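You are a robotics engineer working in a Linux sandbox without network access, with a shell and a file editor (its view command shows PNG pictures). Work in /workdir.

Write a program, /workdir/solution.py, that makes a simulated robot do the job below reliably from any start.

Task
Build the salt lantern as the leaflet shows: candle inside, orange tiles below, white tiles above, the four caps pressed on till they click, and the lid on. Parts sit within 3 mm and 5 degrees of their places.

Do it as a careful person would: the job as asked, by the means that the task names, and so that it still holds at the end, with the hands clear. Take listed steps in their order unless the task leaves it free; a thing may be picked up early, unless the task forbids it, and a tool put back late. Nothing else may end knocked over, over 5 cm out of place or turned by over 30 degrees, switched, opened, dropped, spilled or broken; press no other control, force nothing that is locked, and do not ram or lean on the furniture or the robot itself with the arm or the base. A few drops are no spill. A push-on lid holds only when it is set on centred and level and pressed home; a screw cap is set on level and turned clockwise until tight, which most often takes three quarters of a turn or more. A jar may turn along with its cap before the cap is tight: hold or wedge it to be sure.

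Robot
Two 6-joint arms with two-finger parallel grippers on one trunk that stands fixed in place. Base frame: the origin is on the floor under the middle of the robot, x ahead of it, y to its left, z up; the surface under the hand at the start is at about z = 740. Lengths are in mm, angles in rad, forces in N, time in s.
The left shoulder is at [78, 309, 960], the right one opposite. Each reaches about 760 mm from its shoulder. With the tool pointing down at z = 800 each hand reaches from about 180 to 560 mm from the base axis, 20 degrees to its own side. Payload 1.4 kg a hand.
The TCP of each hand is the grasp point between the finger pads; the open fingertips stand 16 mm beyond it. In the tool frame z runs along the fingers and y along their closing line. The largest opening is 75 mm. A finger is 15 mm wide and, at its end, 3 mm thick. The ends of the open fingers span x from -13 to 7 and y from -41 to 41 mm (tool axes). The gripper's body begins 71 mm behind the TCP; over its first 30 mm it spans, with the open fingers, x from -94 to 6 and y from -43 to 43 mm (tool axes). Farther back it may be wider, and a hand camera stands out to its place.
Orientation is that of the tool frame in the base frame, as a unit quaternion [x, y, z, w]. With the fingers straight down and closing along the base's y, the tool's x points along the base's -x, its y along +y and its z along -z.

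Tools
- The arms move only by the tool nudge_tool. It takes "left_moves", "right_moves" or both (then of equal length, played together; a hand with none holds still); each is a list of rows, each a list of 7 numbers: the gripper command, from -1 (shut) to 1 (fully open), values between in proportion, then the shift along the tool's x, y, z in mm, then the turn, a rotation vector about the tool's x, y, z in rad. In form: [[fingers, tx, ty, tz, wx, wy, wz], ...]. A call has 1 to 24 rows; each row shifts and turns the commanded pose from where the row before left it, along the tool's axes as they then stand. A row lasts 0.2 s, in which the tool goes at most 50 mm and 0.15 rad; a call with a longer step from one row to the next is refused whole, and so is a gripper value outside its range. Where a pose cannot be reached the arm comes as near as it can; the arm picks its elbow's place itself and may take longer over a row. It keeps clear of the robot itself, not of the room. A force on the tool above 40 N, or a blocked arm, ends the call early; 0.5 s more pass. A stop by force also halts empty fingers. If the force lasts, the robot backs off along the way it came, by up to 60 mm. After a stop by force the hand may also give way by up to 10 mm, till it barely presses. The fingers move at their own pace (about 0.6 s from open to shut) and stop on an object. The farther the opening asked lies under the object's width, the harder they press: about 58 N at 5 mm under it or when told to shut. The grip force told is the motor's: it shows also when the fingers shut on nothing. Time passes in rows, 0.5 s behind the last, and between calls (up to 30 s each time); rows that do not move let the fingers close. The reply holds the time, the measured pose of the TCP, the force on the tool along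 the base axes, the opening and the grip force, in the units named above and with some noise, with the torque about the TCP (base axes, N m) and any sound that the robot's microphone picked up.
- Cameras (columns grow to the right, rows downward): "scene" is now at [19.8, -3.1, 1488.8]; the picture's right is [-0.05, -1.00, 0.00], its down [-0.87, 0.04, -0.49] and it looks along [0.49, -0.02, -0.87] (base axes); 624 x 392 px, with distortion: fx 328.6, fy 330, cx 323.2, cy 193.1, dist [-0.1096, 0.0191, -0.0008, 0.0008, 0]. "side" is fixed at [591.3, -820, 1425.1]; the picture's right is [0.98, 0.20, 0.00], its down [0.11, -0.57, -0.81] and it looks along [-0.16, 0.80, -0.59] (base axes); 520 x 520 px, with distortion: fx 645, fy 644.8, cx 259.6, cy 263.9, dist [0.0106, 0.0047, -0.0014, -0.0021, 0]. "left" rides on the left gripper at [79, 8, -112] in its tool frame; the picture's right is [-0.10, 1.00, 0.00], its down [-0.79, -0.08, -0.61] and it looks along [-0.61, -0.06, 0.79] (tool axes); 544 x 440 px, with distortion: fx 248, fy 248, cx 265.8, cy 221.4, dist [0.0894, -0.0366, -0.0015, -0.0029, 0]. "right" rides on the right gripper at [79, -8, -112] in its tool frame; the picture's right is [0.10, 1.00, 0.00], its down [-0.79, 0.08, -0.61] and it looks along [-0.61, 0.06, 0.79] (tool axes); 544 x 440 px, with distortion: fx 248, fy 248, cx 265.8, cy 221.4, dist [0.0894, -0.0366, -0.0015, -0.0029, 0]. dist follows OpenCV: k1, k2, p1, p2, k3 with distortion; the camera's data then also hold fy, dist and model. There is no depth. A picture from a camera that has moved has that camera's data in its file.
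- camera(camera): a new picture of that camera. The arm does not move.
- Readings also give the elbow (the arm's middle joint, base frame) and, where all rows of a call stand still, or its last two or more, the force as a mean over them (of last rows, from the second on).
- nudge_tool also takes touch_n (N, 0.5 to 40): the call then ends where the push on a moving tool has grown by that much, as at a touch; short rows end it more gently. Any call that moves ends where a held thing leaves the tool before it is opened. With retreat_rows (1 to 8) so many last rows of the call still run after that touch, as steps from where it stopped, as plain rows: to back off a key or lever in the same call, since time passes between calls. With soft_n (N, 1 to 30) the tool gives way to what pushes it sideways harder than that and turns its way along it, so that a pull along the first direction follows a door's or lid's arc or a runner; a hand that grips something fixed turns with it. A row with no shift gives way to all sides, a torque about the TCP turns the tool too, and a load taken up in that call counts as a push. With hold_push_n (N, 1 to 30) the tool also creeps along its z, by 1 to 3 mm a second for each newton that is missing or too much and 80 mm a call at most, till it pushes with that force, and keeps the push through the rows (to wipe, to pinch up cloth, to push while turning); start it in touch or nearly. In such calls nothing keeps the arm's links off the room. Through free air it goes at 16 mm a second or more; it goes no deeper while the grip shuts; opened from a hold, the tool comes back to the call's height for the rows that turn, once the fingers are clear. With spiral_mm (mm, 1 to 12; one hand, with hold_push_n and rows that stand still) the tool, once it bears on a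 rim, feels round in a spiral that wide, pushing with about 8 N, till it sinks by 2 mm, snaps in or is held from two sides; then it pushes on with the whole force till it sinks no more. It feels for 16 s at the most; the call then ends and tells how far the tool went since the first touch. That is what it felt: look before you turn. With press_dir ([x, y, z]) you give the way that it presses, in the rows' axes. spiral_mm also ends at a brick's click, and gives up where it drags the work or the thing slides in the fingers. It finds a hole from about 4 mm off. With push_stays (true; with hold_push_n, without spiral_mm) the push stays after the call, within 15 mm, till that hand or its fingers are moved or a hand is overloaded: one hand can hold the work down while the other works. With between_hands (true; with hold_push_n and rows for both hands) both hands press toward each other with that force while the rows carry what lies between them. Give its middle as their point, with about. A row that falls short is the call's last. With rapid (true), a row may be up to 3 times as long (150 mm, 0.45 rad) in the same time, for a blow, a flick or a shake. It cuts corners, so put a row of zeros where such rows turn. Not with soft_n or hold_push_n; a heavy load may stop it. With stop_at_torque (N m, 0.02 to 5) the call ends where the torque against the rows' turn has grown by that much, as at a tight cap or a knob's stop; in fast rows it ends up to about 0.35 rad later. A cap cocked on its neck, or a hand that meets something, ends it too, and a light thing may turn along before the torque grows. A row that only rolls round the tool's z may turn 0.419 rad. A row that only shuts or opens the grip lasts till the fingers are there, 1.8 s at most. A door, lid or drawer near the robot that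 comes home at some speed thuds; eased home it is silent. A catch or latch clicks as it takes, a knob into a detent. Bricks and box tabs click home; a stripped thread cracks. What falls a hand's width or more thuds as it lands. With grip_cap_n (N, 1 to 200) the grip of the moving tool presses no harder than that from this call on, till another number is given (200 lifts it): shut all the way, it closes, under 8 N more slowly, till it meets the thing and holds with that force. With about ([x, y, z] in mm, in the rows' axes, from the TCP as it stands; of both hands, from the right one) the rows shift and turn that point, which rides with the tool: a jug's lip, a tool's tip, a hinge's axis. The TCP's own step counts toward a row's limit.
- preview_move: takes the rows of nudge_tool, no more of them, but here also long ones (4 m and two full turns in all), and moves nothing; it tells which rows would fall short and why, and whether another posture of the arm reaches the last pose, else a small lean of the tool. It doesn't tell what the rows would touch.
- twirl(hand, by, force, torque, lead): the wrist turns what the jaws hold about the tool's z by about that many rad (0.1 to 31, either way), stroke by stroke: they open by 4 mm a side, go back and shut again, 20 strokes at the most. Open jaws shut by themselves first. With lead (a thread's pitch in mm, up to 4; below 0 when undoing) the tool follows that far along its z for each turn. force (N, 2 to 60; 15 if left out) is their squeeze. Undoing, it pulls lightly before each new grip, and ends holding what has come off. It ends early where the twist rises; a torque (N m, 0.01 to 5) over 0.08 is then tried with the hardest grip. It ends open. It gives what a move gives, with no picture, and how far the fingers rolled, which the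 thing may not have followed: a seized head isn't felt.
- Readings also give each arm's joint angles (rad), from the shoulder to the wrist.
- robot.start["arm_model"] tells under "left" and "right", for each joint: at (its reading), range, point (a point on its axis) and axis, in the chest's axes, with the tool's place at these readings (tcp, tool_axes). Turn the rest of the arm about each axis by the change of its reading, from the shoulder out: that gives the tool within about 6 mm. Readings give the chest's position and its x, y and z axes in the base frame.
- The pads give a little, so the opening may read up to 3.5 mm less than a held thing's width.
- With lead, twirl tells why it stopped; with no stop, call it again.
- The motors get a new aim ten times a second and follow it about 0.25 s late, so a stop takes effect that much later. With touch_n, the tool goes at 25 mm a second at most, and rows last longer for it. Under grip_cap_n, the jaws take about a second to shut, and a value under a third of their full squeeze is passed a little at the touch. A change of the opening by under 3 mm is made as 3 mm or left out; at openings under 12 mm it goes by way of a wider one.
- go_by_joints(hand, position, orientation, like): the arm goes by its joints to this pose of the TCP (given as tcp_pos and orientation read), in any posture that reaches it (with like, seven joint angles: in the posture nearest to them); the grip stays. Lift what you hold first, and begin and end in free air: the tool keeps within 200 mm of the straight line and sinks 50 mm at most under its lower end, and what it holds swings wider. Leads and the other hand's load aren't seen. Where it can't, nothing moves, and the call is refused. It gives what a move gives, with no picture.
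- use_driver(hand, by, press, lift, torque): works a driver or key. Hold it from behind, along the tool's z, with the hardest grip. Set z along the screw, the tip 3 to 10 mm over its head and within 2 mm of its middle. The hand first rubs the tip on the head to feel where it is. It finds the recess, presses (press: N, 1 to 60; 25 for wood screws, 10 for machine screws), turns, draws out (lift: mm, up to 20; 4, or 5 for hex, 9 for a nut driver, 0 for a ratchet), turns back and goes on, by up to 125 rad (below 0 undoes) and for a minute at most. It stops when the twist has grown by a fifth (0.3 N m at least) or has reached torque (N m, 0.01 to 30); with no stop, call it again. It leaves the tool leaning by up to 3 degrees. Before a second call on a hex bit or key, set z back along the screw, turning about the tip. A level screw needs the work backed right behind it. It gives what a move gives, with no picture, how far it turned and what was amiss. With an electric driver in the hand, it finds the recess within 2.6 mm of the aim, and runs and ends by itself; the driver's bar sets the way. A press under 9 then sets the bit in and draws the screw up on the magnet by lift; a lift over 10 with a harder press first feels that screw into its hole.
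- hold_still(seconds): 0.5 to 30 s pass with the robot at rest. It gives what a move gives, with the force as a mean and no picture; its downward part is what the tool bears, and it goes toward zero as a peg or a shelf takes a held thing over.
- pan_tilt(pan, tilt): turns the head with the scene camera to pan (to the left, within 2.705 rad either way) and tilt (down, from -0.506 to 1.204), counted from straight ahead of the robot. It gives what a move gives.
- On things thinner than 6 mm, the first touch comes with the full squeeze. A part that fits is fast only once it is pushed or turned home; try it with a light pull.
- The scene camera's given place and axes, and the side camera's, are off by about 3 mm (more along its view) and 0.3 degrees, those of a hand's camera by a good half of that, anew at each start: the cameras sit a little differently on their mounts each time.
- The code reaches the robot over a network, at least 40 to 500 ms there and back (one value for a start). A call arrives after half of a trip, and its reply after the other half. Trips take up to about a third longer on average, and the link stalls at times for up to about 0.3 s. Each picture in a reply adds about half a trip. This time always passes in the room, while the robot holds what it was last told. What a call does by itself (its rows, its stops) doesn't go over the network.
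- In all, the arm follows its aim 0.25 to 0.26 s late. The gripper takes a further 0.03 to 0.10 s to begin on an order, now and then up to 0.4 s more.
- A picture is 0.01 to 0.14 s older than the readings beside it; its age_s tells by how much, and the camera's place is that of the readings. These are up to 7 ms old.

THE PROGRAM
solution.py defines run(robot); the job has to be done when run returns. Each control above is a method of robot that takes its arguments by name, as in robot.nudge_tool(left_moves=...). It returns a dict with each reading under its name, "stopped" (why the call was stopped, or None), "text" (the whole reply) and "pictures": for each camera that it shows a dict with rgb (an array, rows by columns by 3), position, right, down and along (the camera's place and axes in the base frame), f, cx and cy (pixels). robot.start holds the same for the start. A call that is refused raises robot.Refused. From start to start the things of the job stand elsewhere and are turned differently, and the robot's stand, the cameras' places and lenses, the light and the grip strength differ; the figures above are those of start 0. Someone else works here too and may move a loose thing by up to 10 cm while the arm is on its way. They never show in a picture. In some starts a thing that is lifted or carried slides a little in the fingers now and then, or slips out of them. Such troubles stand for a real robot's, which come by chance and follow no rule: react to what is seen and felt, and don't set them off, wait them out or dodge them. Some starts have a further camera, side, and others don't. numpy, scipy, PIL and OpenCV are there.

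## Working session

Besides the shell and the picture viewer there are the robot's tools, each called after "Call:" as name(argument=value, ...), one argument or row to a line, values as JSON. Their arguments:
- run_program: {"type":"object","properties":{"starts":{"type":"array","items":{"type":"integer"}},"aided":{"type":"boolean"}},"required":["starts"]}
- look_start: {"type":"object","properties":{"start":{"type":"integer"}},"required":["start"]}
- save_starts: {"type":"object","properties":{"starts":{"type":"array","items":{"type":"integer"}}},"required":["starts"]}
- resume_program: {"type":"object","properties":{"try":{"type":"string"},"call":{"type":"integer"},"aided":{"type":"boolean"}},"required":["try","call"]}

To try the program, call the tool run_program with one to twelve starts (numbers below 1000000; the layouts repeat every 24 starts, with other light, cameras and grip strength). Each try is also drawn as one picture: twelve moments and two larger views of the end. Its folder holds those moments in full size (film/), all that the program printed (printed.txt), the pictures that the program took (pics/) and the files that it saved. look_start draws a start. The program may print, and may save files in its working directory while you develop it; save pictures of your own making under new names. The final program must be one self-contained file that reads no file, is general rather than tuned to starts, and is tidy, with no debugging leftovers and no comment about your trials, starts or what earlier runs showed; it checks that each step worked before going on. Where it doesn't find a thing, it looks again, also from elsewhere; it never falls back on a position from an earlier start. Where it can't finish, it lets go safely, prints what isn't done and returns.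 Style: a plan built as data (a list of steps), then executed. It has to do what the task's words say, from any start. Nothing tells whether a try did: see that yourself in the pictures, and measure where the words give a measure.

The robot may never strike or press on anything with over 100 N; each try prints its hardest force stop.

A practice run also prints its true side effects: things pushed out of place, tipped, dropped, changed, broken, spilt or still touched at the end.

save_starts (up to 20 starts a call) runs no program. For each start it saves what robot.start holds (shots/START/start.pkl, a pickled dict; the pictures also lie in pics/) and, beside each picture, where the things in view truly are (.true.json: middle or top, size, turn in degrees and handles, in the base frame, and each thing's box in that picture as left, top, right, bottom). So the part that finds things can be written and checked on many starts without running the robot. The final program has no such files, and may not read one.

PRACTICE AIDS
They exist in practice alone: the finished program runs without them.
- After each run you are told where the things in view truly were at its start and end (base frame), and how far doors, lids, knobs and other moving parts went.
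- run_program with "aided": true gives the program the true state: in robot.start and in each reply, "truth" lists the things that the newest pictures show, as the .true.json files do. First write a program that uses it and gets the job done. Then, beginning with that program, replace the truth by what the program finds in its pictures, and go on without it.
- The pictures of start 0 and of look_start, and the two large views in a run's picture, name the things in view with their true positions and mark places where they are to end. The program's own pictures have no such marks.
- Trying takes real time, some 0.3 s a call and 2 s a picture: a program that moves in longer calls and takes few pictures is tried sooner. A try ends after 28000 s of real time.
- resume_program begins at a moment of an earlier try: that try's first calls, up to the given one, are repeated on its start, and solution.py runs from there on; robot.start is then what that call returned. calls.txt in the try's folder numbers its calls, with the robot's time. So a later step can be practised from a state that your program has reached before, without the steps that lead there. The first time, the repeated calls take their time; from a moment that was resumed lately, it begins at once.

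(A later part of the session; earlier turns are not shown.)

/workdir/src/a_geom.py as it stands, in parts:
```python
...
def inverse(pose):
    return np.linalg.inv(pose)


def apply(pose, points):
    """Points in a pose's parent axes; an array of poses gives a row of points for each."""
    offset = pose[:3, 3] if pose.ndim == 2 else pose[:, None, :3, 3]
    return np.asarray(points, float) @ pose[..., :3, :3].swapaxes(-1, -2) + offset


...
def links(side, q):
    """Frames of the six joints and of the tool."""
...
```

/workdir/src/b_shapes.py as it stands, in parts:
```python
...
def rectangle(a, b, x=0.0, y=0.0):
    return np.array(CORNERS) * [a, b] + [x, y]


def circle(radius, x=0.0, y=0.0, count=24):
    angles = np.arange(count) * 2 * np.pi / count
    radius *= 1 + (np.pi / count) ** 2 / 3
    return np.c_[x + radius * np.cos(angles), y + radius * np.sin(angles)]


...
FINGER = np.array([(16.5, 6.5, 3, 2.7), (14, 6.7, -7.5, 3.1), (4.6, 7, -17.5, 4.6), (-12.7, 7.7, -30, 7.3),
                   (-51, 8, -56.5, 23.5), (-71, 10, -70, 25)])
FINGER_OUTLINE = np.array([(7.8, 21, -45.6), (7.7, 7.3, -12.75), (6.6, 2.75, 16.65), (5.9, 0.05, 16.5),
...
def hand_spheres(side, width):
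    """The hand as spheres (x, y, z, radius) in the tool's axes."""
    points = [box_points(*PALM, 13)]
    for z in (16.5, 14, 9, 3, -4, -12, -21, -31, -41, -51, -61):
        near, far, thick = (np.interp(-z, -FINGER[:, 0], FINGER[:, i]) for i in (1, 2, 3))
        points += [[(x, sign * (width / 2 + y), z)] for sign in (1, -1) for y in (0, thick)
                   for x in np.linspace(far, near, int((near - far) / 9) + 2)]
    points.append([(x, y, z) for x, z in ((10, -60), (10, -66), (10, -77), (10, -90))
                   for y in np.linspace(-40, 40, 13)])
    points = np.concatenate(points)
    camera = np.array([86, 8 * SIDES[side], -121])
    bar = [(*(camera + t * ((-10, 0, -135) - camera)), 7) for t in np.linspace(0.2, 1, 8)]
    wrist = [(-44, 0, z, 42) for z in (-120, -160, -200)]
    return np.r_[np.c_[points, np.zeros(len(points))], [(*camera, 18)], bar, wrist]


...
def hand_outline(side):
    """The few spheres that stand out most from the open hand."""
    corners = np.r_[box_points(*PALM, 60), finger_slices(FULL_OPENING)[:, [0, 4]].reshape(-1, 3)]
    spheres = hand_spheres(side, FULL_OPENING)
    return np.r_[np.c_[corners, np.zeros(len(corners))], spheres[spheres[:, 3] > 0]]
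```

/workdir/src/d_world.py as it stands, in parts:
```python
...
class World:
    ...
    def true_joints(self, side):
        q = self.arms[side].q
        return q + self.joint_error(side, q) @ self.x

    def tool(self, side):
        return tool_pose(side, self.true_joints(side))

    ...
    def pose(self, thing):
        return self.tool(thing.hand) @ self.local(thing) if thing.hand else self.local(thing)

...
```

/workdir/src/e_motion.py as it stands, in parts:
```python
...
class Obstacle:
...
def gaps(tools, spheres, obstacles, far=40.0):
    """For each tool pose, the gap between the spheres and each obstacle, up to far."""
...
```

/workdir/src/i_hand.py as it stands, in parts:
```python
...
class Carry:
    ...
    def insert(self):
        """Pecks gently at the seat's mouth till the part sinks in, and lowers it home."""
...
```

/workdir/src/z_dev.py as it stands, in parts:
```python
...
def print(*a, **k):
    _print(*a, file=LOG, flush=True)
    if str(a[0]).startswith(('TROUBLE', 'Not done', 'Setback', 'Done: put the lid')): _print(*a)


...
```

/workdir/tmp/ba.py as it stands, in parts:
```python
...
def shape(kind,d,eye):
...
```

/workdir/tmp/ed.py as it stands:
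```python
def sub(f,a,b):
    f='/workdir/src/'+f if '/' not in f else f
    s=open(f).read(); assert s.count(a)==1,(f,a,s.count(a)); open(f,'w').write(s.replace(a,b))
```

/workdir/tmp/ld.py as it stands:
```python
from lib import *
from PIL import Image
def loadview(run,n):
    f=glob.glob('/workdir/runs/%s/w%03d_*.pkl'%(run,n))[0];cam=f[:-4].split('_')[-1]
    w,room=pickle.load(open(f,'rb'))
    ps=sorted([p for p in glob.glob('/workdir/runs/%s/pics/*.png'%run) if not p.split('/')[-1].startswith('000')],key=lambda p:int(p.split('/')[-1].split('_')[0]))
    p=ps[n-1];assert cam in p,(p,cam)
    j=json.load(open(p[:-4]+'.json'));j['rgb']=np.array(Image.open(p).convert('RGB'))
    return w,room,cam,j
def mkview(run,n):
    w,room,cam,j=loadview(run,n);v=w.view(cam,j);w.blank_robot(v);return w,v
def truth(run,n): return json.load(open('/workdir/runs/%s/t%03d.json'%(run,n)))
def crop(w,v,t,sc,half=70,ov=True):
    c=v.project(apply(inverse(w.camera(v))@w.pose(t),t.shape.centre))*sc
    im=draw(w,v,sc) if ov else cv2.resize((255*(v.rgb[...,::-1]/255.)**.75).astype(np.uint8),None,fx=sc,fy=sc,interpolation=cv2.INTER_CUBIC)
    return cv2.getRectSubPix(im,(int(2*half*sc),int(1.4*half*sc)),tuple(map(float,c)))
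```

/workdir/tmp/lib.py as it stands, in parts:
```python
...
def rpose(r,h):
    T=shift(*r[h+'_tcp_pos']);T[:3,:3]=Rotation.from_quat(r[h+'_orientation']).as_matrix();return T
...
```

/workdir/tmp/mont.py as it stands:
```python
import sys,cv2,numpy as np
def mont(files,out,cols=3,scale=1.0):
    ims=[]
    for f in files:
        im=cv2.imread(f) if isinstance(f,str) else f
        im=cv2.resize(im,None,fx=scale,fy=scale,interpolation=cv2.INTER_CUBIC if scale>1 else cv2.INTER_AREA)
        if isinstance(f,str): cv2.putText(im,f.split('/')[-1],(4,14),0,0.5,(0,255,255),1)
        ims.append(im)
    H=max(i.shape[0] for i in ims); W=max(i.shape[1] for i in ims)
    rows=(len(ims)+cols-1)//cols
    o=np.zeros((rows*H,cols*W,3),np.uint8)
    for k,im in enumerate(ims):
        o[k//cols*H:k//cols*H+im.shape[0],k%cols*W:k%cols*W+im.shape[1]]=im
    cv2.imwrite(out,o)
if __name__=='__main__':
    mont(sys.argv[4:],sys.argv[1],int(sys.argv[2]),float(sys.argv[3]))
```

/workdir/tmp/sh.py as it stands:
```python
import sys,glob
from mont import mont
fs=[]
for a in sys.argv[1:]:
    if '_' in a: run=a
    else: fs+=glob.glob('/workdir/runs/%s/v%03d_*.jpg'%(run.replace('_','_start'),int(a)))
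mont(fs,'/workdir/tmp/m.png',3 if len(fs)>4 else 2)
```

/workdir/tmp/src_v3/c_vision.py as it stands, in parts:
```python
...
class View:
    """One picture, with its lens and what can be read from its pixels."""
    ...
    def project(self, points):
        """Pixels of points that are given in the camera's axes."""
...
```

```bash
cd /workdir && awk '/state at call .* cap/{p=1} p' runs/022_start107/log.txt | cut -c1-190 | grep -v "v[0-9]* \(left\|right\) ok" | head -120
```

```text
## state at call 457 cap
   FAKE MOVE [40, 40]
== take cap [267.3 -122.7 748.7] left tilt 40 head -135 w18 cost 5.1 pinch [0.0 0.0 4.8] -> [468.2 -110.0 891.6] tilt 40 head -77 move 15 t=872
      cap LOST fit 0.05/18 (0.1:2.1 s4.7) d[0.0 0.0 0.0 -0.0 0.0 -0.0]  was 0.0:4.9
   give_up at call 460 the cap isn't where it was
    c461 grip 36 -> 36.0, tool moved [0.1 -0.1 -0.0]
    c462 creep err [-2.0 1.2 -3.7]  F [0.0 0.1 -0.8] 
Setback: the cap isn't where it was.
## state at call 463 cap
    v128 scene ok  
   suspects v128 cap ['[665.9 -392.6 740.0]', '[661.1 463.8 740.0]', '[715.1 463.6 740.0]']
   EXAMINE cap [665.9 -392.6 740.0] v129..131 seats 0 -> None
    v132 left UNPLACED [-0.17 -0.02 -0.16] 
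    v133 left UNPLACED [-0.2   0.03 -0.19] 
    v134 left UNPLACED [0.01 0.23 0.02] 
   EXAMINE cap [661.1 463.8 740.0] v132..134 seats 0 -> None
    v135 left UNPLACED [ 0.02 -0.03  0.05] 
    v136 left UNPLACED [ 0.04 -0.01  0.01] 
   EXAMINE cap [715.1 463.6 740.0] v135..136 seats 0 -> None
   suspects v137 cap ['[226.0 -160.2 740.0]']
   EXAMINE cap [226.0 -160.2 740.0] v138..140 seats 0 -> [227.5 -162.1 748.5] lean 0 yaw 46  TRUE brass  [13.5 3.1 -0.5] tilt 0 yaw -68.0
   FAKE MOVE [-40, 40]
== take cap [517.1 -344.2 748.2] right tilt 25 head -90 w18 cost 6.0 pinch [0.0 -0.0 4.4] -> [367.6 -204.9 891.8] tilt 25 head -2 move 16 t=988
      cap LOST fit 0.27/14 (0.5:1.3 s4.7) d[0.0 0.0 0.0 0.0 0.0 0.0]  was 0.0:4.6
   give_up at call 502 the cap isn't where it was
    c503 grip 36 -> 35.7, tool moved [-0.2 0.0 -0.2]
    c504 creep err [-4.2 0.8 -3.9]  F [4.2 0.8 0.1] 
Setback: the cap isn't where it was.
## state at call 505 cap
    v142 scene ok  
   suspects v142 cap ['[561.0 -386.8 740.0]', '[672.3 463.6 740.0]', '[697.8 -406.8 740.0]']
   EXAMINE cap [561.0 -386.8 740.0] v143..145 seats 0 -> [556.6 -384.6 748.5] lean 0 yaw -73  TRUE brass  [-315.6 225.6 -0.5] tilt 0 yaw -68.0
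   FAKE MOVE [40, -40]
== take cap [647.5 -643.7 748.4] right tilt 50 head -30 w18 cost 7.6 pinch [0.0 0.0 4.9] -> [465.3 -207.8 891.5] tilt 50 head -2 move 17 t=1037
    v146 right UNPLACED [0.12 0.05 0.15] 
      cap LOST fit 0.36/43 (1.9:3.5 s6.0) d[-0.0 0.0 0.0 0.0 -0.0 0.0]  was 0.4:4.6
   give_up at call 516 the cap isn't where it was
    c517 grip 36 -> 35.7, tool moved [-0.1 -0.1 -0.1]
    c518 creep err [-5.2 2.7 -5.6]  F [2.3 -2.0 -0.8] 
Setback: the cap isn't where it was.
## state at call 519 cap
    v147 scene ok  
   suspects v147 cap ['[612.7 -607.6 740.0]', '[654.9 -390.6 740.0]']
    v148 right UNPLACED [0.1  0.08 0.12] 
    v149 right UNPLACED [-0.01 -0.01  0.25] 
    lag [-4.7 2.1 -7.3]
    v150 right UNPLACED [0.34 0.35 0.28] 
   EXAMINE cap [612.7 -607.6 740.0] v148..150 seats 0 -> [610.0 -606.9 750.9] lean 41 yaw -147  TRUE brass  [-369.0 447.9 -2.9] tilt 0 yaw -68.0
   FAKE MOVE [50, 30]
== take cap [660.0 -576.9 750.9] right tilt 50 head -21 w18 cost 9.4 pinch [0.0 0.0 3.9] -> [367.5 -204.9 891.8] tilt 10 head -2 move 18 t=1068
    v151 right UNPLACED [ 0.08 -0.19 -0.05] 
      cap LOST fit 0.00/42 (0.0:5.0 s1.1) d[0.0 0.0 0.0 -0.0 0.0 -0.0]  was 0.0:5.0
   give_up at call 529 the cap isn't where it was
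    c530 grip 36 -> 35.7, tool moved [-0.1 0.2 0.1]
    c531 creep err [-4.6 0.9 -9.3]  F [-0.2 0.8 -1.0] 
Setback: the cap isn't where it was.
## state at call 532 cap
    v152 scene ok  
   suspects v152 cap ['[709.5 463.0 740.0]', '[707.5 -409.0 740.0]', '[612.7 -608.5 740.0]']
    v153 left UNPLACED [-0.13  0.2  -0.19] 
    v154 left UNPLACED [-0.79  0.14 -0.35] 
   EXAMINE cap [709.5 463.0 740.0] v153..154 seats 0 -> None
    lag [-4.0 -0.1 -7.6]
    v156 right UNPLACED [ 0.   -0.19  0.16] 
   EXAMINE cap [707.5 -409.0 740.0] v155..157 seats 0 -> None
    lag [-4.2 5.0 -6.4]
    v158 right UNPLACED [ 0.13  0.12 -0.  ] 
    v159 right UNPLACED [ 0.04 -0.18  0.02] 
    v160 right UNPLACED [0.08 0.   0.2 ] 
   EXAMINE cap [612.7 -608.5 740.0] v158..160 seats 0 -> [609.9 -606.2 752.2] lean 36 yaw -127  TRUE brass  [-368.9 447.2 -4.2] tilt 0 yaw -68.0
== take cap [609.9 -606.2 752.2] right tilt 41 head -25 w18 cost 10.9 pinch [0.0 -0.0 3.7] -> [367.6 -204.9 891.8] tilt 5 head -2 move 19 t=1125
    v161 right UNPLACED [0.13 0.05 0.02] 
      cap steady fit 0.74/49 (4.2:1.5 s1.4) d[0.7 0.2 1.1 0.3 -0.1 -0.2] 
    c555 creep err [-4.7 0.3 -0.2]  F [0.3 0.1 -0.1] 
    v162 right UNPLACED [-0.06  0.04 -0.09] 
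      cap steady fit 0.72/40 (2.8:1.6 s1.0) d[-0.2 -0.2 -0.2 0.1 -0.1 0.2] 
    c557 creep err [-4.4 0.5 -1.2]  F [-3.1 1.3 2.7] 
    c558 creep err [-3.4 0.0 -1.0]  F [0.5 -0.6 1.3] 
    c559 creep err [-2.8 1.6 -1.4]  F [-0.8 0.2 2.2] 
    v163 right UNPLACED [0.18 0.02 0.15] 
      cap steady fit 0.65/42 (2.5:1.9 s0.8) d[-0.0 -0.1 0.0 0.0 -0.1 0.1] 
    c561 grip 0 -> 16.8, tool moved [-0.3 0.1 -0.1]
    v164 right UNPLACED [0.15 0.05 0.05] 
      cap(held) steady fit 0.60/21 (1.0:1.1 s0.1) d[-0.0 -0.0 0.0 -0.0 0.0 -0.1] 
    c563 creep err [-3.9 3.8 -9.3] miss [-255.1 391.1 -131.3 9.1 34.0 -21.8] F [0.2 0.7 -0.2] 
    v165 right UNPLACED [ 0.35 -0.19  0.87] 
      cap(held) steady fit 0.51/25 (1.1:1.5 s0.3) d[-0.1 -0.0 0.0 -0.0 0.1 -0.2] 
      cap(held) steady fit 0.52/25 (1.1:1.5 s0.7) d[-0.1 -0.0 0.0 -0.0 0.0 -0.2] 
    c569 creep err [-0.8 1.8 -0.2] miss [0.8 -1.8 13.8 -0.1 0.1 -0.3] F [-1.1 -0.6 0.3] 
      cap(held) steady fit 0.56/25 (1.3:1.3 s0.5) d[-0.0 -0.0 0.0 0.0 0.0 0.0] 
    c571 creep err [-0.2 1.2 0.3] miss [0.2 -1.2 14.3 -0.2 0.2 -0.2] F [-0.7 -0.5 0.0] 
    c572 creep err [-0.3 0.7 -0.1] miss [0.3 -0.8 13.9 -0.2 0.2 -0.2] F [0.5 -0.1 0.5] 
    c573 creep err [1.5 1.5 0.8] miss [-1.6 -1.6 6.3 -0.1 0.6 -0.2] F [-0.1 -0.7 3.4] (0, 0, -1.5)
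    c574 creep err [1.6 0.3 7.9] miss [-1.9 -0.5 5.9 -0.2 1.1 -0.1] F [0.2 -0.4 4.5] 
    c575 creep err [1.8 0.8 11.7] miss [-2.2 -1.0 5.8 -0.4 1.4 -0.1] F [-0.4 1.7 7.1] 
    c576 creep err [2.1 0.5 6.2] miss [-2.4 -0.7 5.2 -0.2 1.0 -0.2] F [-0.5 -0.3 9.4] (0, 0, -6)
    c577 creep err [1.4 0.2 5.3] miss [-1.8 -0.3 4.4 -0.2 1.2 -0.1] F [0.1 0.3 14.5] (0, 0, -11)
    c578 creep err [2.2 0.7 4.5] miss [-2.5 -0.8 3.5 -0.1 1.1 -0.1] F [-0.2 -0.5 16.9] (0, 0, -15)
    c579 creep err [2.1 1.2 3.8] miss [-2.4 -1.3 2.9 -0.1 0.9 -0.0] F [-0.6 -1.2 19.6] (0, 0, -19)
    c580 creep err [2.0 1.8 2.6] miss [-2.2 -1.9 1.7 -0.1 0.9 -0.0] F [-0.2 -0.5 24.0] (0, 0, -23)
    c581 creep err [1.4 0.3 0.9] miss [-1.7 -0.3 -0.1 -0.1 0.7 -0.1] F [0.0 -0.2 27.3] (0, 0, -27)
    c582 creep err [1.0 0.1 -3.3] miss [-1.2 0.0 -4.3 0.2 0.5 -0.1] F [-0.9 -0.5 28.3] (0, 0, -32)
    c583 creep err [1.4 -0.3 -4.3] miss [-1.6 0.4 -5.3 0.5 0.7 -0.0] F [-0.6 -0.7 33.2] (0, 0, -37)
    c584 creep err [2.8 1.1 4.5] miss [-3.2 -1.2 4.6 0.0 1.3 -0.1] F [-1.4 0.6 4.2] (0, 0, -2)
   give_up at call 584 the cap didn't click
    c585 grip 0 -> 16.8, tool moved [-0.1 0.0 -0.0]
    c586 creep err [-2.4 0.1 -2.5] miss [-0.4 -1.2 17.0 0.1 0.5 -0.4] F [0.8 1.1 -0.2] 
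      cap(held) MOVED fit 0.71/26 (2.3:1.0 s1.5) d[-0.2 -0.1 0.4 0.1 -3.7 -0.2]  was 1.1:1.5
    c591 creep err [-2.4 1.3 0.1] miss [-2.4 -1.5 5.1 -0.3 0.3 -0.2] F [-0.2 0.0 -0.4] 
      cap(held) steady fit 0.76/26 (2.4:0.9 s0.6) d[0.0 -0.0 0.0 0.0 -0.3 -0.1] 
    c593 creep err [-0.2 2.1 5.1] miss [-1.9 1.0 3.1 0.2 0.2 -0.5] F [-1.0 -0.6 0.2] 
    c594 grip 36 -> 36.0, tool moved [0.5 0.3 -1.2]
    c595 creep err [-0.9 0.6 -3.3]  F [-1.0 -0.7 1.0] 
      cap steady fit 0.81/37 (3.5:0.8 s5.0) d[9.6 -2.1 -0.0 0.0 0.0 0.0] 
    c598 grip 36 -> 36.0, tool moved [-0.3 0.3 -0.1]
    c599 creep err [-0.8 0.6 -2.4]  F [-3.4 -3.1 0.9] 
Setback: the cap didn't click.
## state at call 600 cap
== take cap [176.8 -398.8 748.5] right tilt -30 head 0 w18 cost 29.5 pinch [0.0 0.0 6.9] -> [370.3 -106.2 891.9] tilt -30 head 133 move 20 t=1219
      cap steady fit 1.00/16 (2.2:0.0 s4.9) d[0.7 -1.9 -0.2 0.0 0.0 0.0] 
```

```bash
cd /workdir && tail -22 runs/022_start107/log.txt | cut -c1-190; python3 tmp/sh.py 022_107 128 148 158 161 165 167; ls runs/022_start107/v17*
```

```text
    c595 creep err [-0.9 0.6 -3.3]  F [-1.0 -0.7 1.0] 
    v170 right ok [-0.28  0.45  0.02] 
      cap steady fit 0.81/37 (3.5:0.8 s5.0) d[9.6 -2.1 -0.0 0.0 0.0 0.0] 
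    c598 grip 36 -> 36.0, tool moved [-0.3 0.3 -0.1]
    c599 creep err [-0.8 0.6 -2.4]  F [-3.4 -3.1 0.9] 
Setback: the cap didn't click.
## state at call 600 cap
== take cap [176.8 -398.8 748.5] right tilt -30 head 0 w18 cost 29.5 pinch [0.0 0.0 6.9] -> [370.3 -106.2 891.9] tilt -30 head 133 move 20 t=1219
    v171 right ok [1.53 0.4  0.49] bas0.50
      cap steady fit 1.00/16 (2.2:0.0 s4.9) d[0.7 -1.9 -0.2 0.0 0.0 0.0] 
    c605 creep err [-2.8 1.9 11.8]  F [1.9 1.2 11.8] 
    v172 right UNPLACED [-0.07 -0.12 -0.02] 
      cap steady fit 0.98/38 (4.9:0.1 s3.2) d[0.1 -0.2 -0.0 -0.0 -0.0 -0.8] 
    c607 creep err [-2.0 3.1 10.8]  F [-0.4 3.9 10.2] 
    c608 creep err [-1.7 3.2 11.5]  F [0.8 4.8 12.2] 
    c609 creep err [-1.7 3.0 11.4]  F [0.2 4.8 13.4] 
   give_up at call 609 the right hand doesn't get to its place
    c610 grip 36 -> 35.3, tool moved [-0.0 -0.0 -0.0]
    c611 creep err [-2.0 0.5 -4.3]  F [-0.4 -1.9 0.4] 
Setback: the right hand doesn't get to its place.
Not done (too many setbacks in a row): press the caps on; put the lid on.
   RESTATE right True [-1.8 3.6 -3.7]
runs/022_start107/v170_right.jpg
runs/022_start107/v171_right.jpg
runs/022_start107/v172_right.jpg
runs/022_start107/v173_scene.jpg
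```

View /workdir/tmp/m.png

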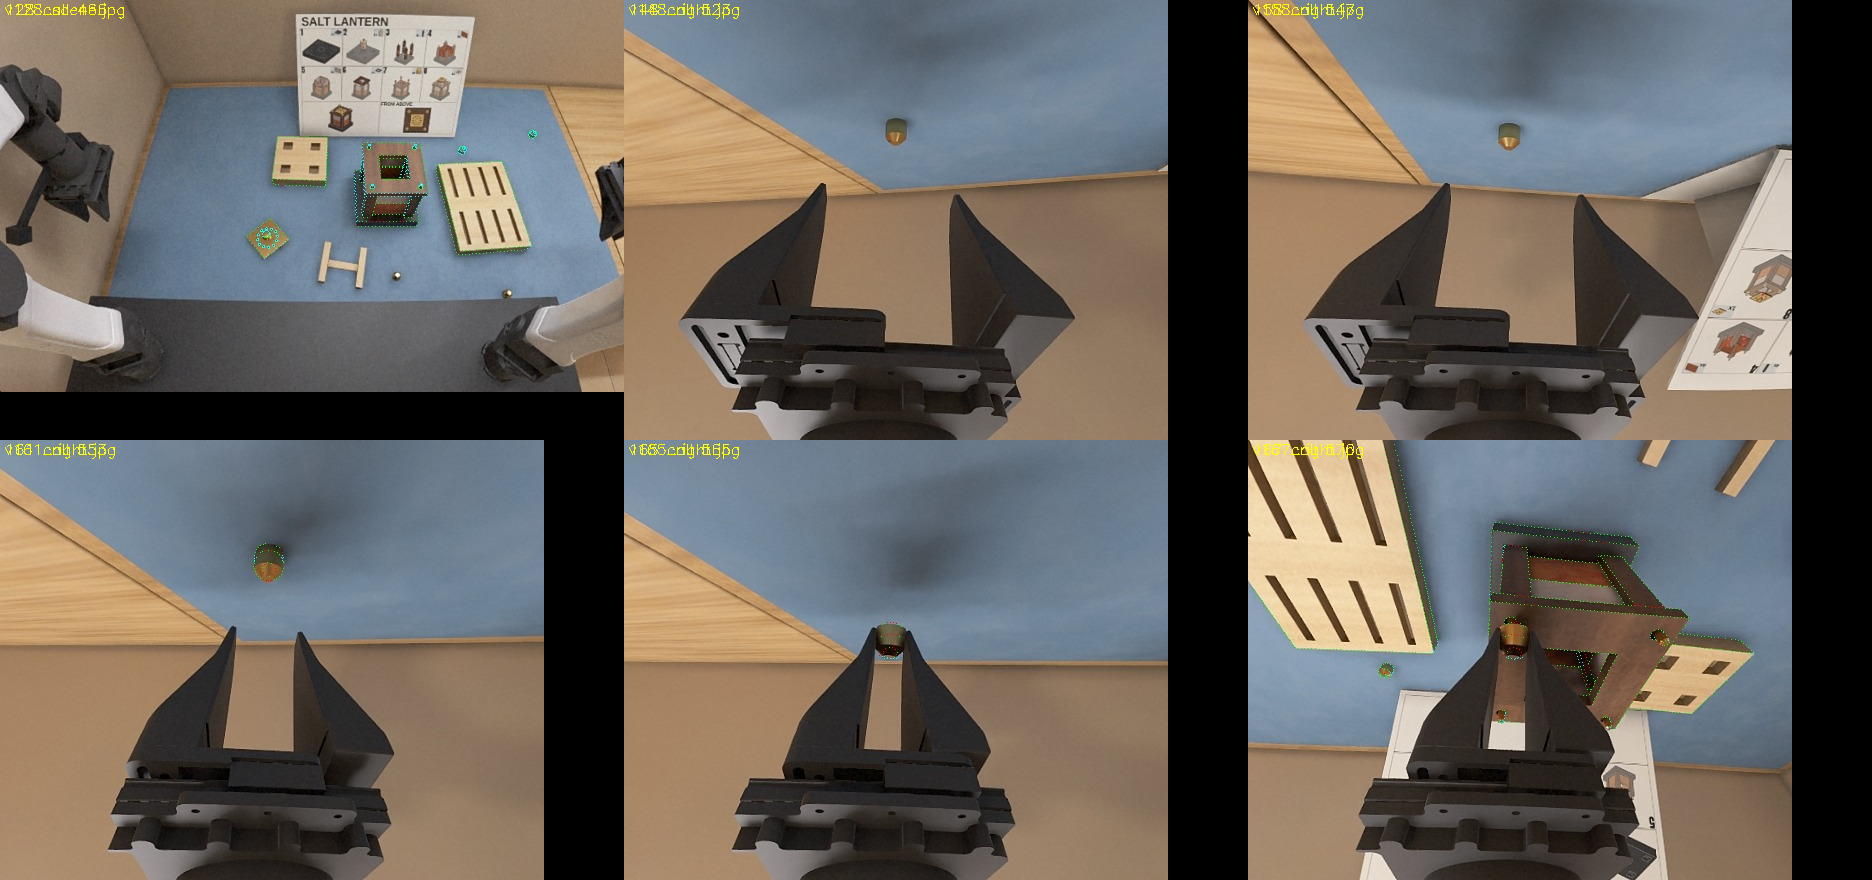

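```bash
cd /workdir && cat > tmp/t26.py <<'E'
from ld import *
w,room,cam,j=loadview('022_start107',172)
T=w.tool('right');print(T)
sp=hand_spheres('right',36)
for o in [*room.values(),*(Obstacle(w.pose(t),t.shape.bulk,t.kind) for t in w.things)]:
    g=np.array([gaps(T[None],s[None],[o],100)[0,0] for s in sp])
    if g.min()<60: print(o.owner,g.min(),sp[g.argmin()],apply(T,sp[g.argmin(),:3]))
print([l[:3,3] for l in links('right',w.true_joints('right'))])
E
python3 tmp/t26.py; ls runs/022_start107/film; python3 - <<'E'
import sys;sys.path.insert(0,'/workdir/tmp')
from mont import *
a=cv2.imread('runs/022_start107/v171_right.jpg');b=cv2.imread('runs/022_start107/v172_right.jpg')
c=cv2.resize(cv2.imread('start0/pics/000_side.png')[0:110,170:306],None,fx=4,fy=4,interpolation=cv2.INTER_CUBIC)
d=cv2.resize(cv2.imread('runs/022_start107/v128_scene.jpg')[110:257,0:181],None,fx=3,fy=3,interpolation=cv2.INTER_CUBIC)
g=lambda im:(255*(im/255.)**.55).astype(np.uint8)
mont([a,b,g(c),g(d)],'tmp/m.png',2)
E
```

```text
[[  -0.86    0.     -0.52  184.11]
 [   0.      1.      0.   -398.8 ]
 [   0.52    0.     -0.86  769.45]
 [   0.      0.      0.      1.  ]]
table 13.592616670549319 [ -7.5 -21.1  14.    0. ] [ 183.22 -419.9   753.59]
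body 1.945346355667482 [  6.5 -20.7  16.5   0. ] [ 169.95 -419.45  758.69]
plate 19.054236534026334 [  7.77 -28.81 -21.     0.  ] [ 188.23 -427.63  791.44]
rack 15.629865431055585 [-94. -50. -71.   0.] [ 301.11 -449.22  781.61]
cap 3.599256427314616 [ -0.4 -18.   14.    0. ] [ 177.15 -416.78  757.26]
[array([  60., -300.,  960.]), array([  78.57, -307.44,  960.  ]), array([ 224.49, -365.88, 1172.1 ]), array([ 341.41, -412.72,  953.56]), array([ 307.77, -399.24,  889.04]), array([ 307.77, -399.24,  889.04]), array([ 184.11, -398.8 ,  769.45])]
00_0s.png
01_47s.png
02_90s.png
03_153s.png
04_215s.png
05_340s.png
06_476s.png
07_694s.png
08_812s.png
09_999s.png
10_1084s.png
11_1251s.png
```

View /workdir/tmp/m.png

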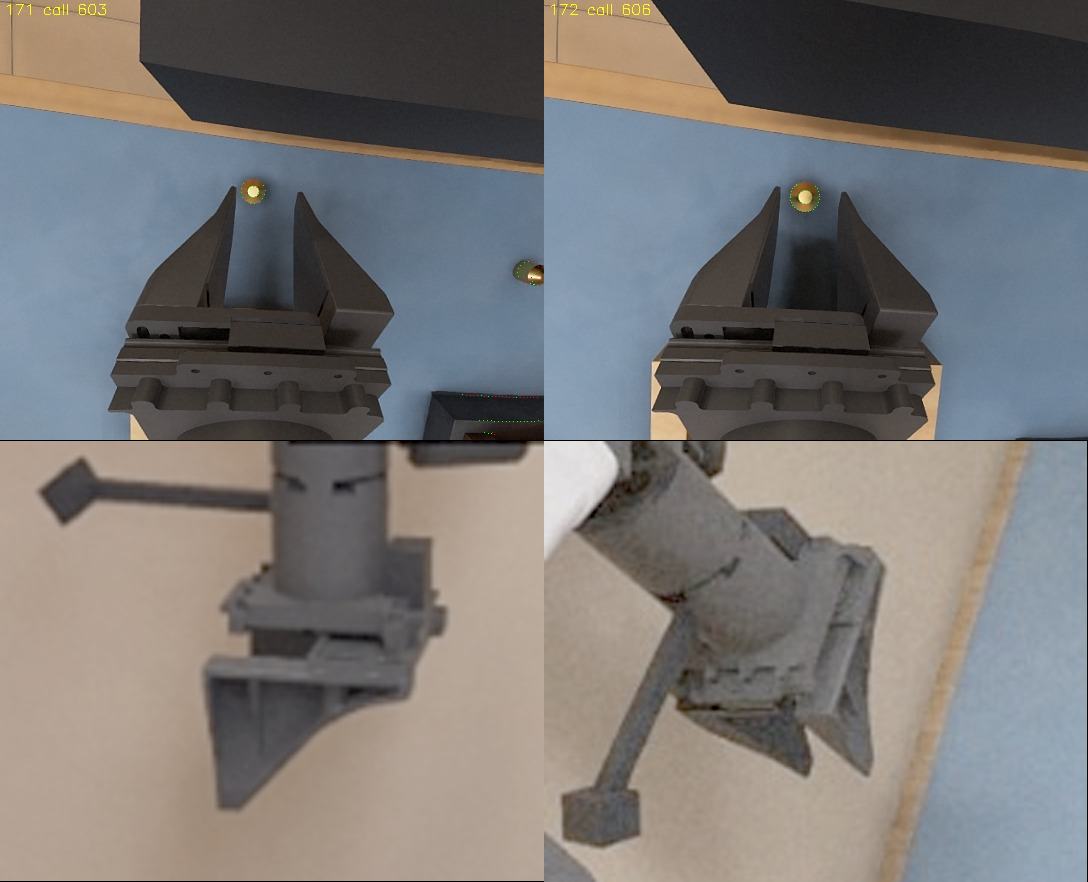

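```bash
cd /workdir && cat > tmp/t27.py <<'E'
from ld import *
out=[]
def ortho(v,C,T,y,sc=3.5):
    # resample picture on the tool plane y=const
    xs,zs=np.meshgrid(np.arange(30,-130,-1/sc),np.arange(-150,30,1/sc))
    P=np.stack([xs,0*xs+y,zs],-1)
    u=v.project(apply(inverse(C)@T,P)).astype(np.float32)
    im=cv2.remap(np.ascontiguousarray(v.rgb[...,::-1]),u,None,cv2.INTER_CUBIC);im=(255*(im/255.)**.55).astype(np.uint8)
    f=lambda x,z:(int((30-x)*sc),int((z+150)*sc))
    for x in range(-120,30,20):
        for z in range(-140,30,20): cv2.circle(im,f(x,z),1,(0,255,255) if x and z else (255,0,0))
    cv2.polylines(im,[np.array([f(r[1],r[0]) for r in FINGER[::-1]]+[f(r[2],r[0]) for r in FINGER])],True,(0,0,255))
    cv2.rectangle(im,f(-94,-101),f(10,-71),(0,255,0))
    print(apply(inverse(T),C[:3,3]))
    return im
for s in range(24):
    S=pickle.load(open('shots/%d/start.pkl'%s,'rb'))
    if 'side' in S['pictures'] and len(out)<6:
        v=View('side',S['pictures']['side']);out.append(ortho(v,v.given,rpose(S,'left'),-42))
mont(out,'tmp/m.png',3)
E
python3 tmp/t27.py
```

```text
[ -308.25 -1250.04  -484.92]
[ -429.92 -1135.81  -564.37]
[-305.15 -908.12 -412.77]
[-289.28 -751.53 -830.15]
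[ -70.14 -517.74 -931.77]
[ -364.24   -71.11 -1132.81]
```

View /workdir/tmp/m.png

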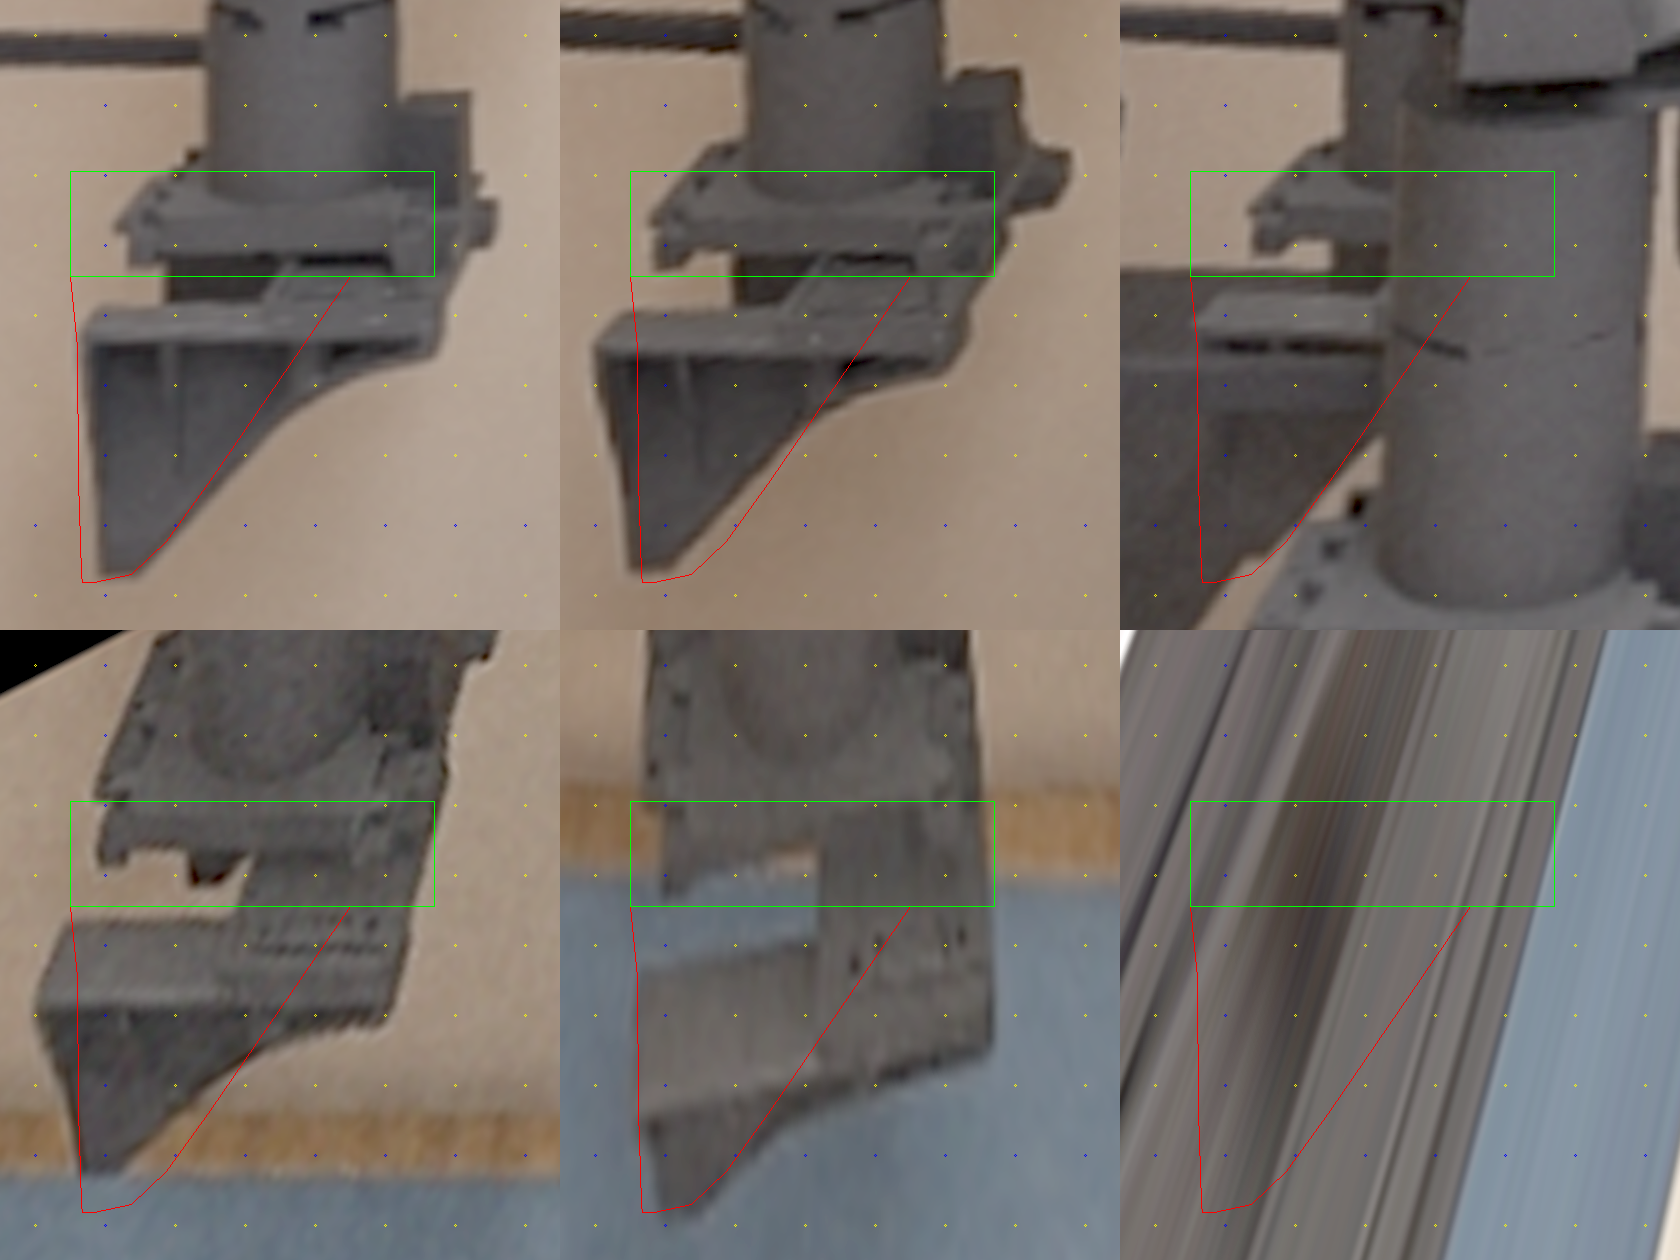

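```bash
cd /workdir && cat > tmp/e1.py <<'E'
from ed import sub
sub('b_shapes.py','(-51, 8, -56.5, 23.5), (-71, 10, -70, 25)])','(-34, 7.9, -52, 16.3), (-45, 8, -72, 21), (-51, 8, -93, 23.5), (-71, 10, -94, 25)])')
sub('b_shapes.py','[:, [0, 4]]','[:, [0, -2]]')
sub('b_shapes.py','-31, -41, -51, -61)','-31, -39, -46, -51, -61)')
E
python3 tmp/e1.py; awk '/DROP/{p=1} p' runs/022_start113/log.txt | cut -c1-190 | grep -v "v[0-9]* \(left\|right\) ok" | grep -v "creep\|steady" | head -70
```

```text
   DROP at [507.6 -4.8 900.1]
    c94 grip 41 -> 41.2, tool moved [0.6 -0.9 -0.1]
    c95 grip 0 -> 20.8, tool moved [0.4 0.9 -0.1]
   give_up at call 95 dropped on purpose
    c96 grip 0 -> 20.8, tool moved [0.0 0.0 0.0]
   RESTATE right False [25.9 7.9 18.2]
    lag [25.9 8.0 18.2]
      post(held) MOVED fit 0.68/95 (2.3:3.0 s3.3) d[-5.6 1.4 1.3 0.9 3.0 0.1]  was 0.6:5.1
      post(held) LOST fit 0.06/93 (0.4:4.9 s0.2) d[0.0 -0.0 -0.0 0.0 0.0 -0.0]  was 0.4:4.9
    c105 grip 42 -> 41.9, tool moved [-28.7 -38.4 -38.4]
      post LOST fit 0.15/141 (1.9:6.4 s3.5) d[-0.0 0.0 -0.0 -0.0 -0.0 0.0]  was 1.9:6.4
    c109 grip 42 -> 41.9, tool moved [0.1 0.1 0.2]
Setback: dropped on purpose.
## state at call 111 post
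    v31 scene ok  
   suspects v31 post ['[305.9 -133.6 740.0]']
   EXAMINE post [305.9 -133.6 740.0] v32..34 seats 0 -> [302.1 -122.6 751.0] lean 90 yaw -73  TRUE groove [-10.1 0.6 0.0] tilt 90 yaw -152.0
== take post [302.1 -122.6 751.0] right tilt -25 head 89 w21 cost 12.5 pinch [0.0 0.0 60.0] -> [392.8 -196.1 824.0] tilt 65 head -1 move 3 t=259
      post MOVED fit 0.93/170 (5.9:0.8 s0.4) d[-0.0 0.5 -0.6 0.2 -0.0 0.0] TRUE [-9.9 1.3 -0.0] tilt 90/90.0 was 4.5:1.3
    c127 grip 0 -> 21.4, tool moved [-0.1 0.0 0.1]
    c141 grip 42 -> 42.2, tool moved [-3.1 -1.5 -5.0]
   LOOK CLOSER post call 144
   EXAMINE post [392.8 -196.3 824.0] v42..44 seats 1 -> [392.8 -196.4 824.0] lean 0 yaw -0 SEATED TRUE groove [-9.8 2.4 -0.0] tilt 0 yaw 0.0
## state at call 153 post
== take post [583.3 11.4 822.0] right tilt 40 head 10 w21 cost 0.3 pinch [0.0 0.0 92.0] -> [487.5 -103.2 824.0] tilt 40 head -1 move 4 t=332
    c163 grip 0 -> 21.4, tool moved [0.1 0.3 1.4]
    lag [-4.1 -0.9 -7.5]
    c198 grip 42 -> 42.2, tool moved [-2.2 -0.7 -2.0]
## state at call 201 post
== take post [570.9 80.3 822.0] left tilt 40 head -80 w21 cost 0.3 pinch [0.0 0.0 80.0] -> [393.4 -102.6 824.1] tilt 40 head -1 move 5 t=422
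    c212 grip 0 -> 21.4, tool moved [-0.3 0.2 1.7]
      post(held) MOVED fit 0.97/104 (6.0:0.3 s3.5) d[0.0 -0.0 2.1 2.0 -0.0 -0.1] TRUE [-12.2 0.5 0.1] tilt 1/1.8 was 4.1:1.0
    c232 grip 42 -> 42.2, tool moved [-0.5 0.3 -0.3]
## state at call 235 post
== take post [501.4 68.3 822.1] right tilt 35 head 10 w21 cost 0.1 pinch [0.0 0.0 80.0] -> [486.5 -197.1 823.9] tilt 35 head 89 move 6 t=487
    c248 grip 0 -> 21.4, tool moved [0.2 -0.0 0.4]
    c265 grip 42 -> 42.2, tool moved [-1.3 -0.1 -1.6]
Done: stand the posts in their sockets.
## state at call 268 orange tile
== take orange tile [390.7 -356.5 777.2] right tilt 25 head -7 w7 cost 2.9 pinch [0.0 0.0 45.0] -> [440.3 -102.7 793.1] tilt 25 head -0 move 7 t=552
   !! stopped in row 17 (right hand): the held thing left the tool; the commanded pose is now the measured one ['stopped in row 17 (right hand): the held thing left the tool; the commanded p
   give_up at call 269 the right arm fell short: stopped in row 17 (right hand): the held thing left the tool; the commanded pose is now the measured one
    c270 grip 22 -> 21.1, tool moved [-0.1 -2.5 -0.3]
Setback: the right arm fell short: stopped in row 17 (right hand): the held thing left the tool; the commanded pose is now the measured one.
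## state at call 272 orange tile
== take orange tile [390.7 -356.5 777.2] right tilt 30 head -7 w7 cost 3.5 pinch [-10.0 0.0 45.0] -> [439.2 -196.6 793.0] tilt 30 head 0 move 8 t=566
   RESTATE right True [-2.1 -2.7 -0.7]
      orange tile MOVED fit 0.67/121 (4.2:1.8 s1.0) d[1.1 -0.0 0.0 -0.2 -0.0 1.0] TRUE [-3.8 1.6 5.8] tilt 8/0.3 was 3.0:2.5
   give_up at call 281 the right hand doesn't get to its place
    c282 grip 22 -> 21.1, tool moved [0.0 0.0 0.0]
Setback: the right hand doesn't get to its place.
## state at call 284 orange tile
== take orange tile [389.8 -356.6 777.2] right tilt 35 head -6 w7 cost 5.0 pinch [10.0 0.0 45.0] -> [440.3 -102.6 793.1] tilt 35 head -0 move 9 t=589
   RESTATE right True [-2.3 2.4 -2.7]
      orange tile MOVED fit 0.91/105 (4.5:0.6 s0.3) d[0.1 0.5 -0.0 0.0 0.0 -0.6] TRUE [-7.9 2.1 -0.2] tilt 0/0.3 was 3.2:2.3
      orange tile MOVED fit 0.76/121 (4.4:1.5 s0.5) d[-1.1 -0.8 -0.1 0.0 0.0 -0.0] TRUE [-2.7 1.9 5.8] tilt 8/0.3 was 2.8:2.6
   give_up at call 293 the right hand doesn't get to its place
    c294 grip 22 -> 21.1, tool moved [0.0 0.0 0.0]
Setback: the right hand doesn't get to its place.
## state at call 296 orange tile
== take orange tile [505.5 -410.0 776.9] right tilt 25 head -7 w7 cost 4.4 pinch [0.0 0.0 38.0] -> [440.3 -102.6 793.1] tilt 25 head -0 move 10 t=612
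   RESTATE right True [0.7 1.3 2.4]
      orange tile MOVED fit 0.72/102 (3.1:1.4 s0.9) d[3.2 0.3 -0.0 0.1 0.0 0.2] TRUE [-8.6 3.1 4.0] tilt 6/0.3 was 2.1:2.3
   give_up at call 305 the right hand doesn't get to its place
    c306 grip 22 -> 21.1, tool moved [0.0 0.0 0.0]
Setback: the right hand doesn't get to its place.
## state at call 308 orange tile
== take orange tile [388.7 -356.9 777.2] right tilt 15 head -6 w7 cost 5.2 pinch [0.0 0.0 45.0] -> [392.5 -149.7 793.1] tilt 15 head 89 move 11 t=634
   RESTATE right True [6.6 -8.7 -0.2]
    lag [5.4 -8.5 -0.2]
```

```bash
cd /workdir && grep -B32 -A22 "DROP" runs/022_start113/log.txt | cut -c1-190; python3 tmp/sh.py 022_113 26 27 28 29; sed -n 90,104p runs/022_start113/calls.txt | cut -c1-200
```

```text
    c64 creep err [-0.2 -0.3 -1.1] miss [0.6 -1.2 10.9 0.0 0.1 -0.1] F [1.0 0.0 0.0] 
    c65 creep err [-1.3 -0.2 -2.8] miss [-0.6 -1.0 0.7 0.3 0.4 0.0] F [-1.0 1.3 1.8] (0, 0, -5)
    c66 creep err [0.0 -1.8 3.5] miss [0.1 -2.0 1.6 -0.3 -0.2 -0.0] F [-1.2 0.9 -0.7] 
    c67 creep err [-0.2 -0.7 1.6] miss [-0.1 -0.8 0.6 -0.1 -0.0 -0.1] F [0.1 -0.7 6.4] (0, 0, -6)
    c68 creep err [-0.2 0.3 0.5] miss [-0.3 0.6 -0.5 0.5 0.0 -0.0] F [-0.8 1.0 9.5] (0, 0, -11)
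    c69 creep err [-1.0 1.6 -0.9] miss [-1.2 2.1 -2.0 0.7 0.3 -0.1] F [-0.8 2.3 13.2] (0, 0, -15)
    c70 creep err [-1.6 3.0 -1.7] miss [-1.9 3.5 -2.7 0.8 0.4 -0.1] F [-1.0 1.2 17.8] (0, 0, -19)
    c71 creep err [-2.8 4.6 -4.4] miss [-3.4 5.5 -5.5 1.4 0.8 -0.0] F [-1.2 1.2 20.5] (0, 0, -23)
    c72 creep err [0.3 -1.4 1.0] miss [0.2 -1.4 1.0 -0.1 0.3 -0.1] F [-1.2 0.2 0.9] (0, 0, -2)
    c73 grip 64 -> 64.0, tool moved [-1.8 2.6 -2.9]
    c74 creep err [1.5 -1.4 2.0]  F [1.9 -3.5 -1.1] 
    v22 left ok [-0.06  0.51 -1.23] 
      candle steady fit 0.92/72 (6.5:0.6 s2.2) d[0.5 -0.4 0.6 0.2 0.3 -0.2] TRUE [-10.7 1.6 -0.1] tilt 1/0.5
Done: set the candle into the base.
## state at call 76 post
== take post [514.1 -0.3 822.0] right tilt 30 head 11 w21 cost 0.0 pinch [0.0 0.0 80.0] -> [486.7 -196.6 823.8] tilt 30 head 89 move 2 t=166
    v23 right ok [ 3.01 -3.04  0.41] 
      post steady fit 0.76/124 (6.0:2.0 s1.3) d[0.0 0.1 0.1 0.0 0.1 -0.1] TRUE [-10.9 2.7 -0.1] tilt 0/0.1
    c82 creep err [-0.6 -0.6 2.2]  F [1.4 0.6 0.5] 
    v24 right ok [ 0.55 -0.9  -0.43] 
      post steady fit 0.84/124 (4.6:0.9 s0.7) d[-0.0 -0.0 0.0 0.0 -0.0 -0.1] TRUE [-10.8 2.8 -0.1] tilt 0/0.1
    c84 creep err [1.3 0.9 3.0]  F [0.1 -0.1 0.5] 
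    c85 creep err [-1.9 -0.6 -2.2]  F [-0.4 0.0 1.4] 
    c86 creep err [-0.4 -0.6 1.2]  F [0.1 0.2 -0.2] 
    v25 right ok [ 0.2   0.   -0.06] 
      post steady fit 0.86/123 (4.7:0.7 s0.6) d[-0.0 0.0 0.0 0.0 -0.0 -0.1] TRUE [-10.8 2.9 -0.1] tilt 0/0.1
    c88 grip 0 -> 21.4, tool moved [0.1 -0.1 0.2]
    v26 right ok [-0.1   0.16 -0.22] 
      post(held) steady fit 0.68/67 (3.0:1.4 s0.8) d[-0.1 0.3 -0.0 0.1 -0.0 -0.1] TRUE [-10.7 3.2 1.2] tilt 0/0.2
    c90 creep err [-0.5 -0.1 -3.7] miss [195.8 -24.8 9.0 0.1 0.3 -79.3] F [0.9 1.7 -1.0] 
    v27 right ok [ 0.4  -0.84 -0.12] 
      post(held) steady fit 0.95/92 (5.2:0.4 s1.3) d[0.6 0.2 0.2 0.2 -0.4 -0.0] TRUE [-11.5 3.4 0.3] tilt 1/0.3
   DROP at [507.6 -4.8 900.1]
    c94 grip 41 -> 41.2, tool moved [0.6 -0.9 -0.1]
    c95 grip 0 -> 20.8, tool moved [0.4 0.9 -0.1]
   give_up at call 95 dropped on purpose
    c96 grip 0 -> 20.8, tool moved [0.0 0.0 0.0]
    c97 creep err [-0.2 0.9 0.1] miss [193.3 -25.3 74.9 -0.4 1.1 -77.8] F [-0.2 0.3 -0.7] 
   RESTATE right False [25.9 7.9 18.2]
    lag [25.9 8.0 18.2]
    v28 right ok [ 1.19 -0.05  1.27] 
      post(held) MOVED fit 0.68/95 (2.3:3.0 s3.3) d[-5.6 1.4 1.3 0.9 3.0 0.1]  was 0.6:5.1
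    c102 creep err [31.2 33.1 34.7] miss [47.4 -41.3 42.4 -7.4 -9.8 2.1] F [-1.4 2.1 13.5] 
    v29 right ok [-0.51  2.47  2.15] can0.51
      post(held) LOST fit 0.06/93 (0.4:4.9 s0.2) d[0.0 -0.0 -0.0 0.0 0.0 -0.0]  was 0.4:4.9
    c104 creep err [30.7 42.1 40.6] miss [61.0 -40.7 42.5 -7.5 -13.0 3.0] F [-1.2 3.1 15.7] 
    c105 grip 42 -> 41.9, tool moved [-28.7 -38.4 -38.4]
    c106 creep err [0.1 -0.4 -0.4]  F [3.2 0.5 -0.5] 
    v30 right ok [ 0.05 -2.53 -1.2 ] can0.55
      post LOST fit 0.15/141 (1.9:6.4 s3.5) d[-0.0 0.0 -0.0 -0.0 -0.0 0.0]  was 1.9:6.4
    c109 grip 42 -> 41.9, tool moved [0.1 0.1 0.2]
    c110 creep err [-0.0 0.4 -0.0]  F [1.7 -1.1 0.1] 
Setback: dropped on purpose.
## state at call 111 post
    v31 scene ok  
90 195.2 s nudge_tool
91 196.7 s nudge_tool
92 196.9 s camera
93 199.3 s nudge_tool
94 200.8 s nudge_tool
95 202.3 s nudge_tool
96 203.3 s nudge_tool
97 204.8 s nudge_tool
98 206.4 s nudge_tool
99 211.6 s nudge_tool
100 212.5 s go_by_joints
101 212.7 s camera
102 215.7 s nudge_tool
103 215.9 s camera
104 219.5 s nudge_tool
```

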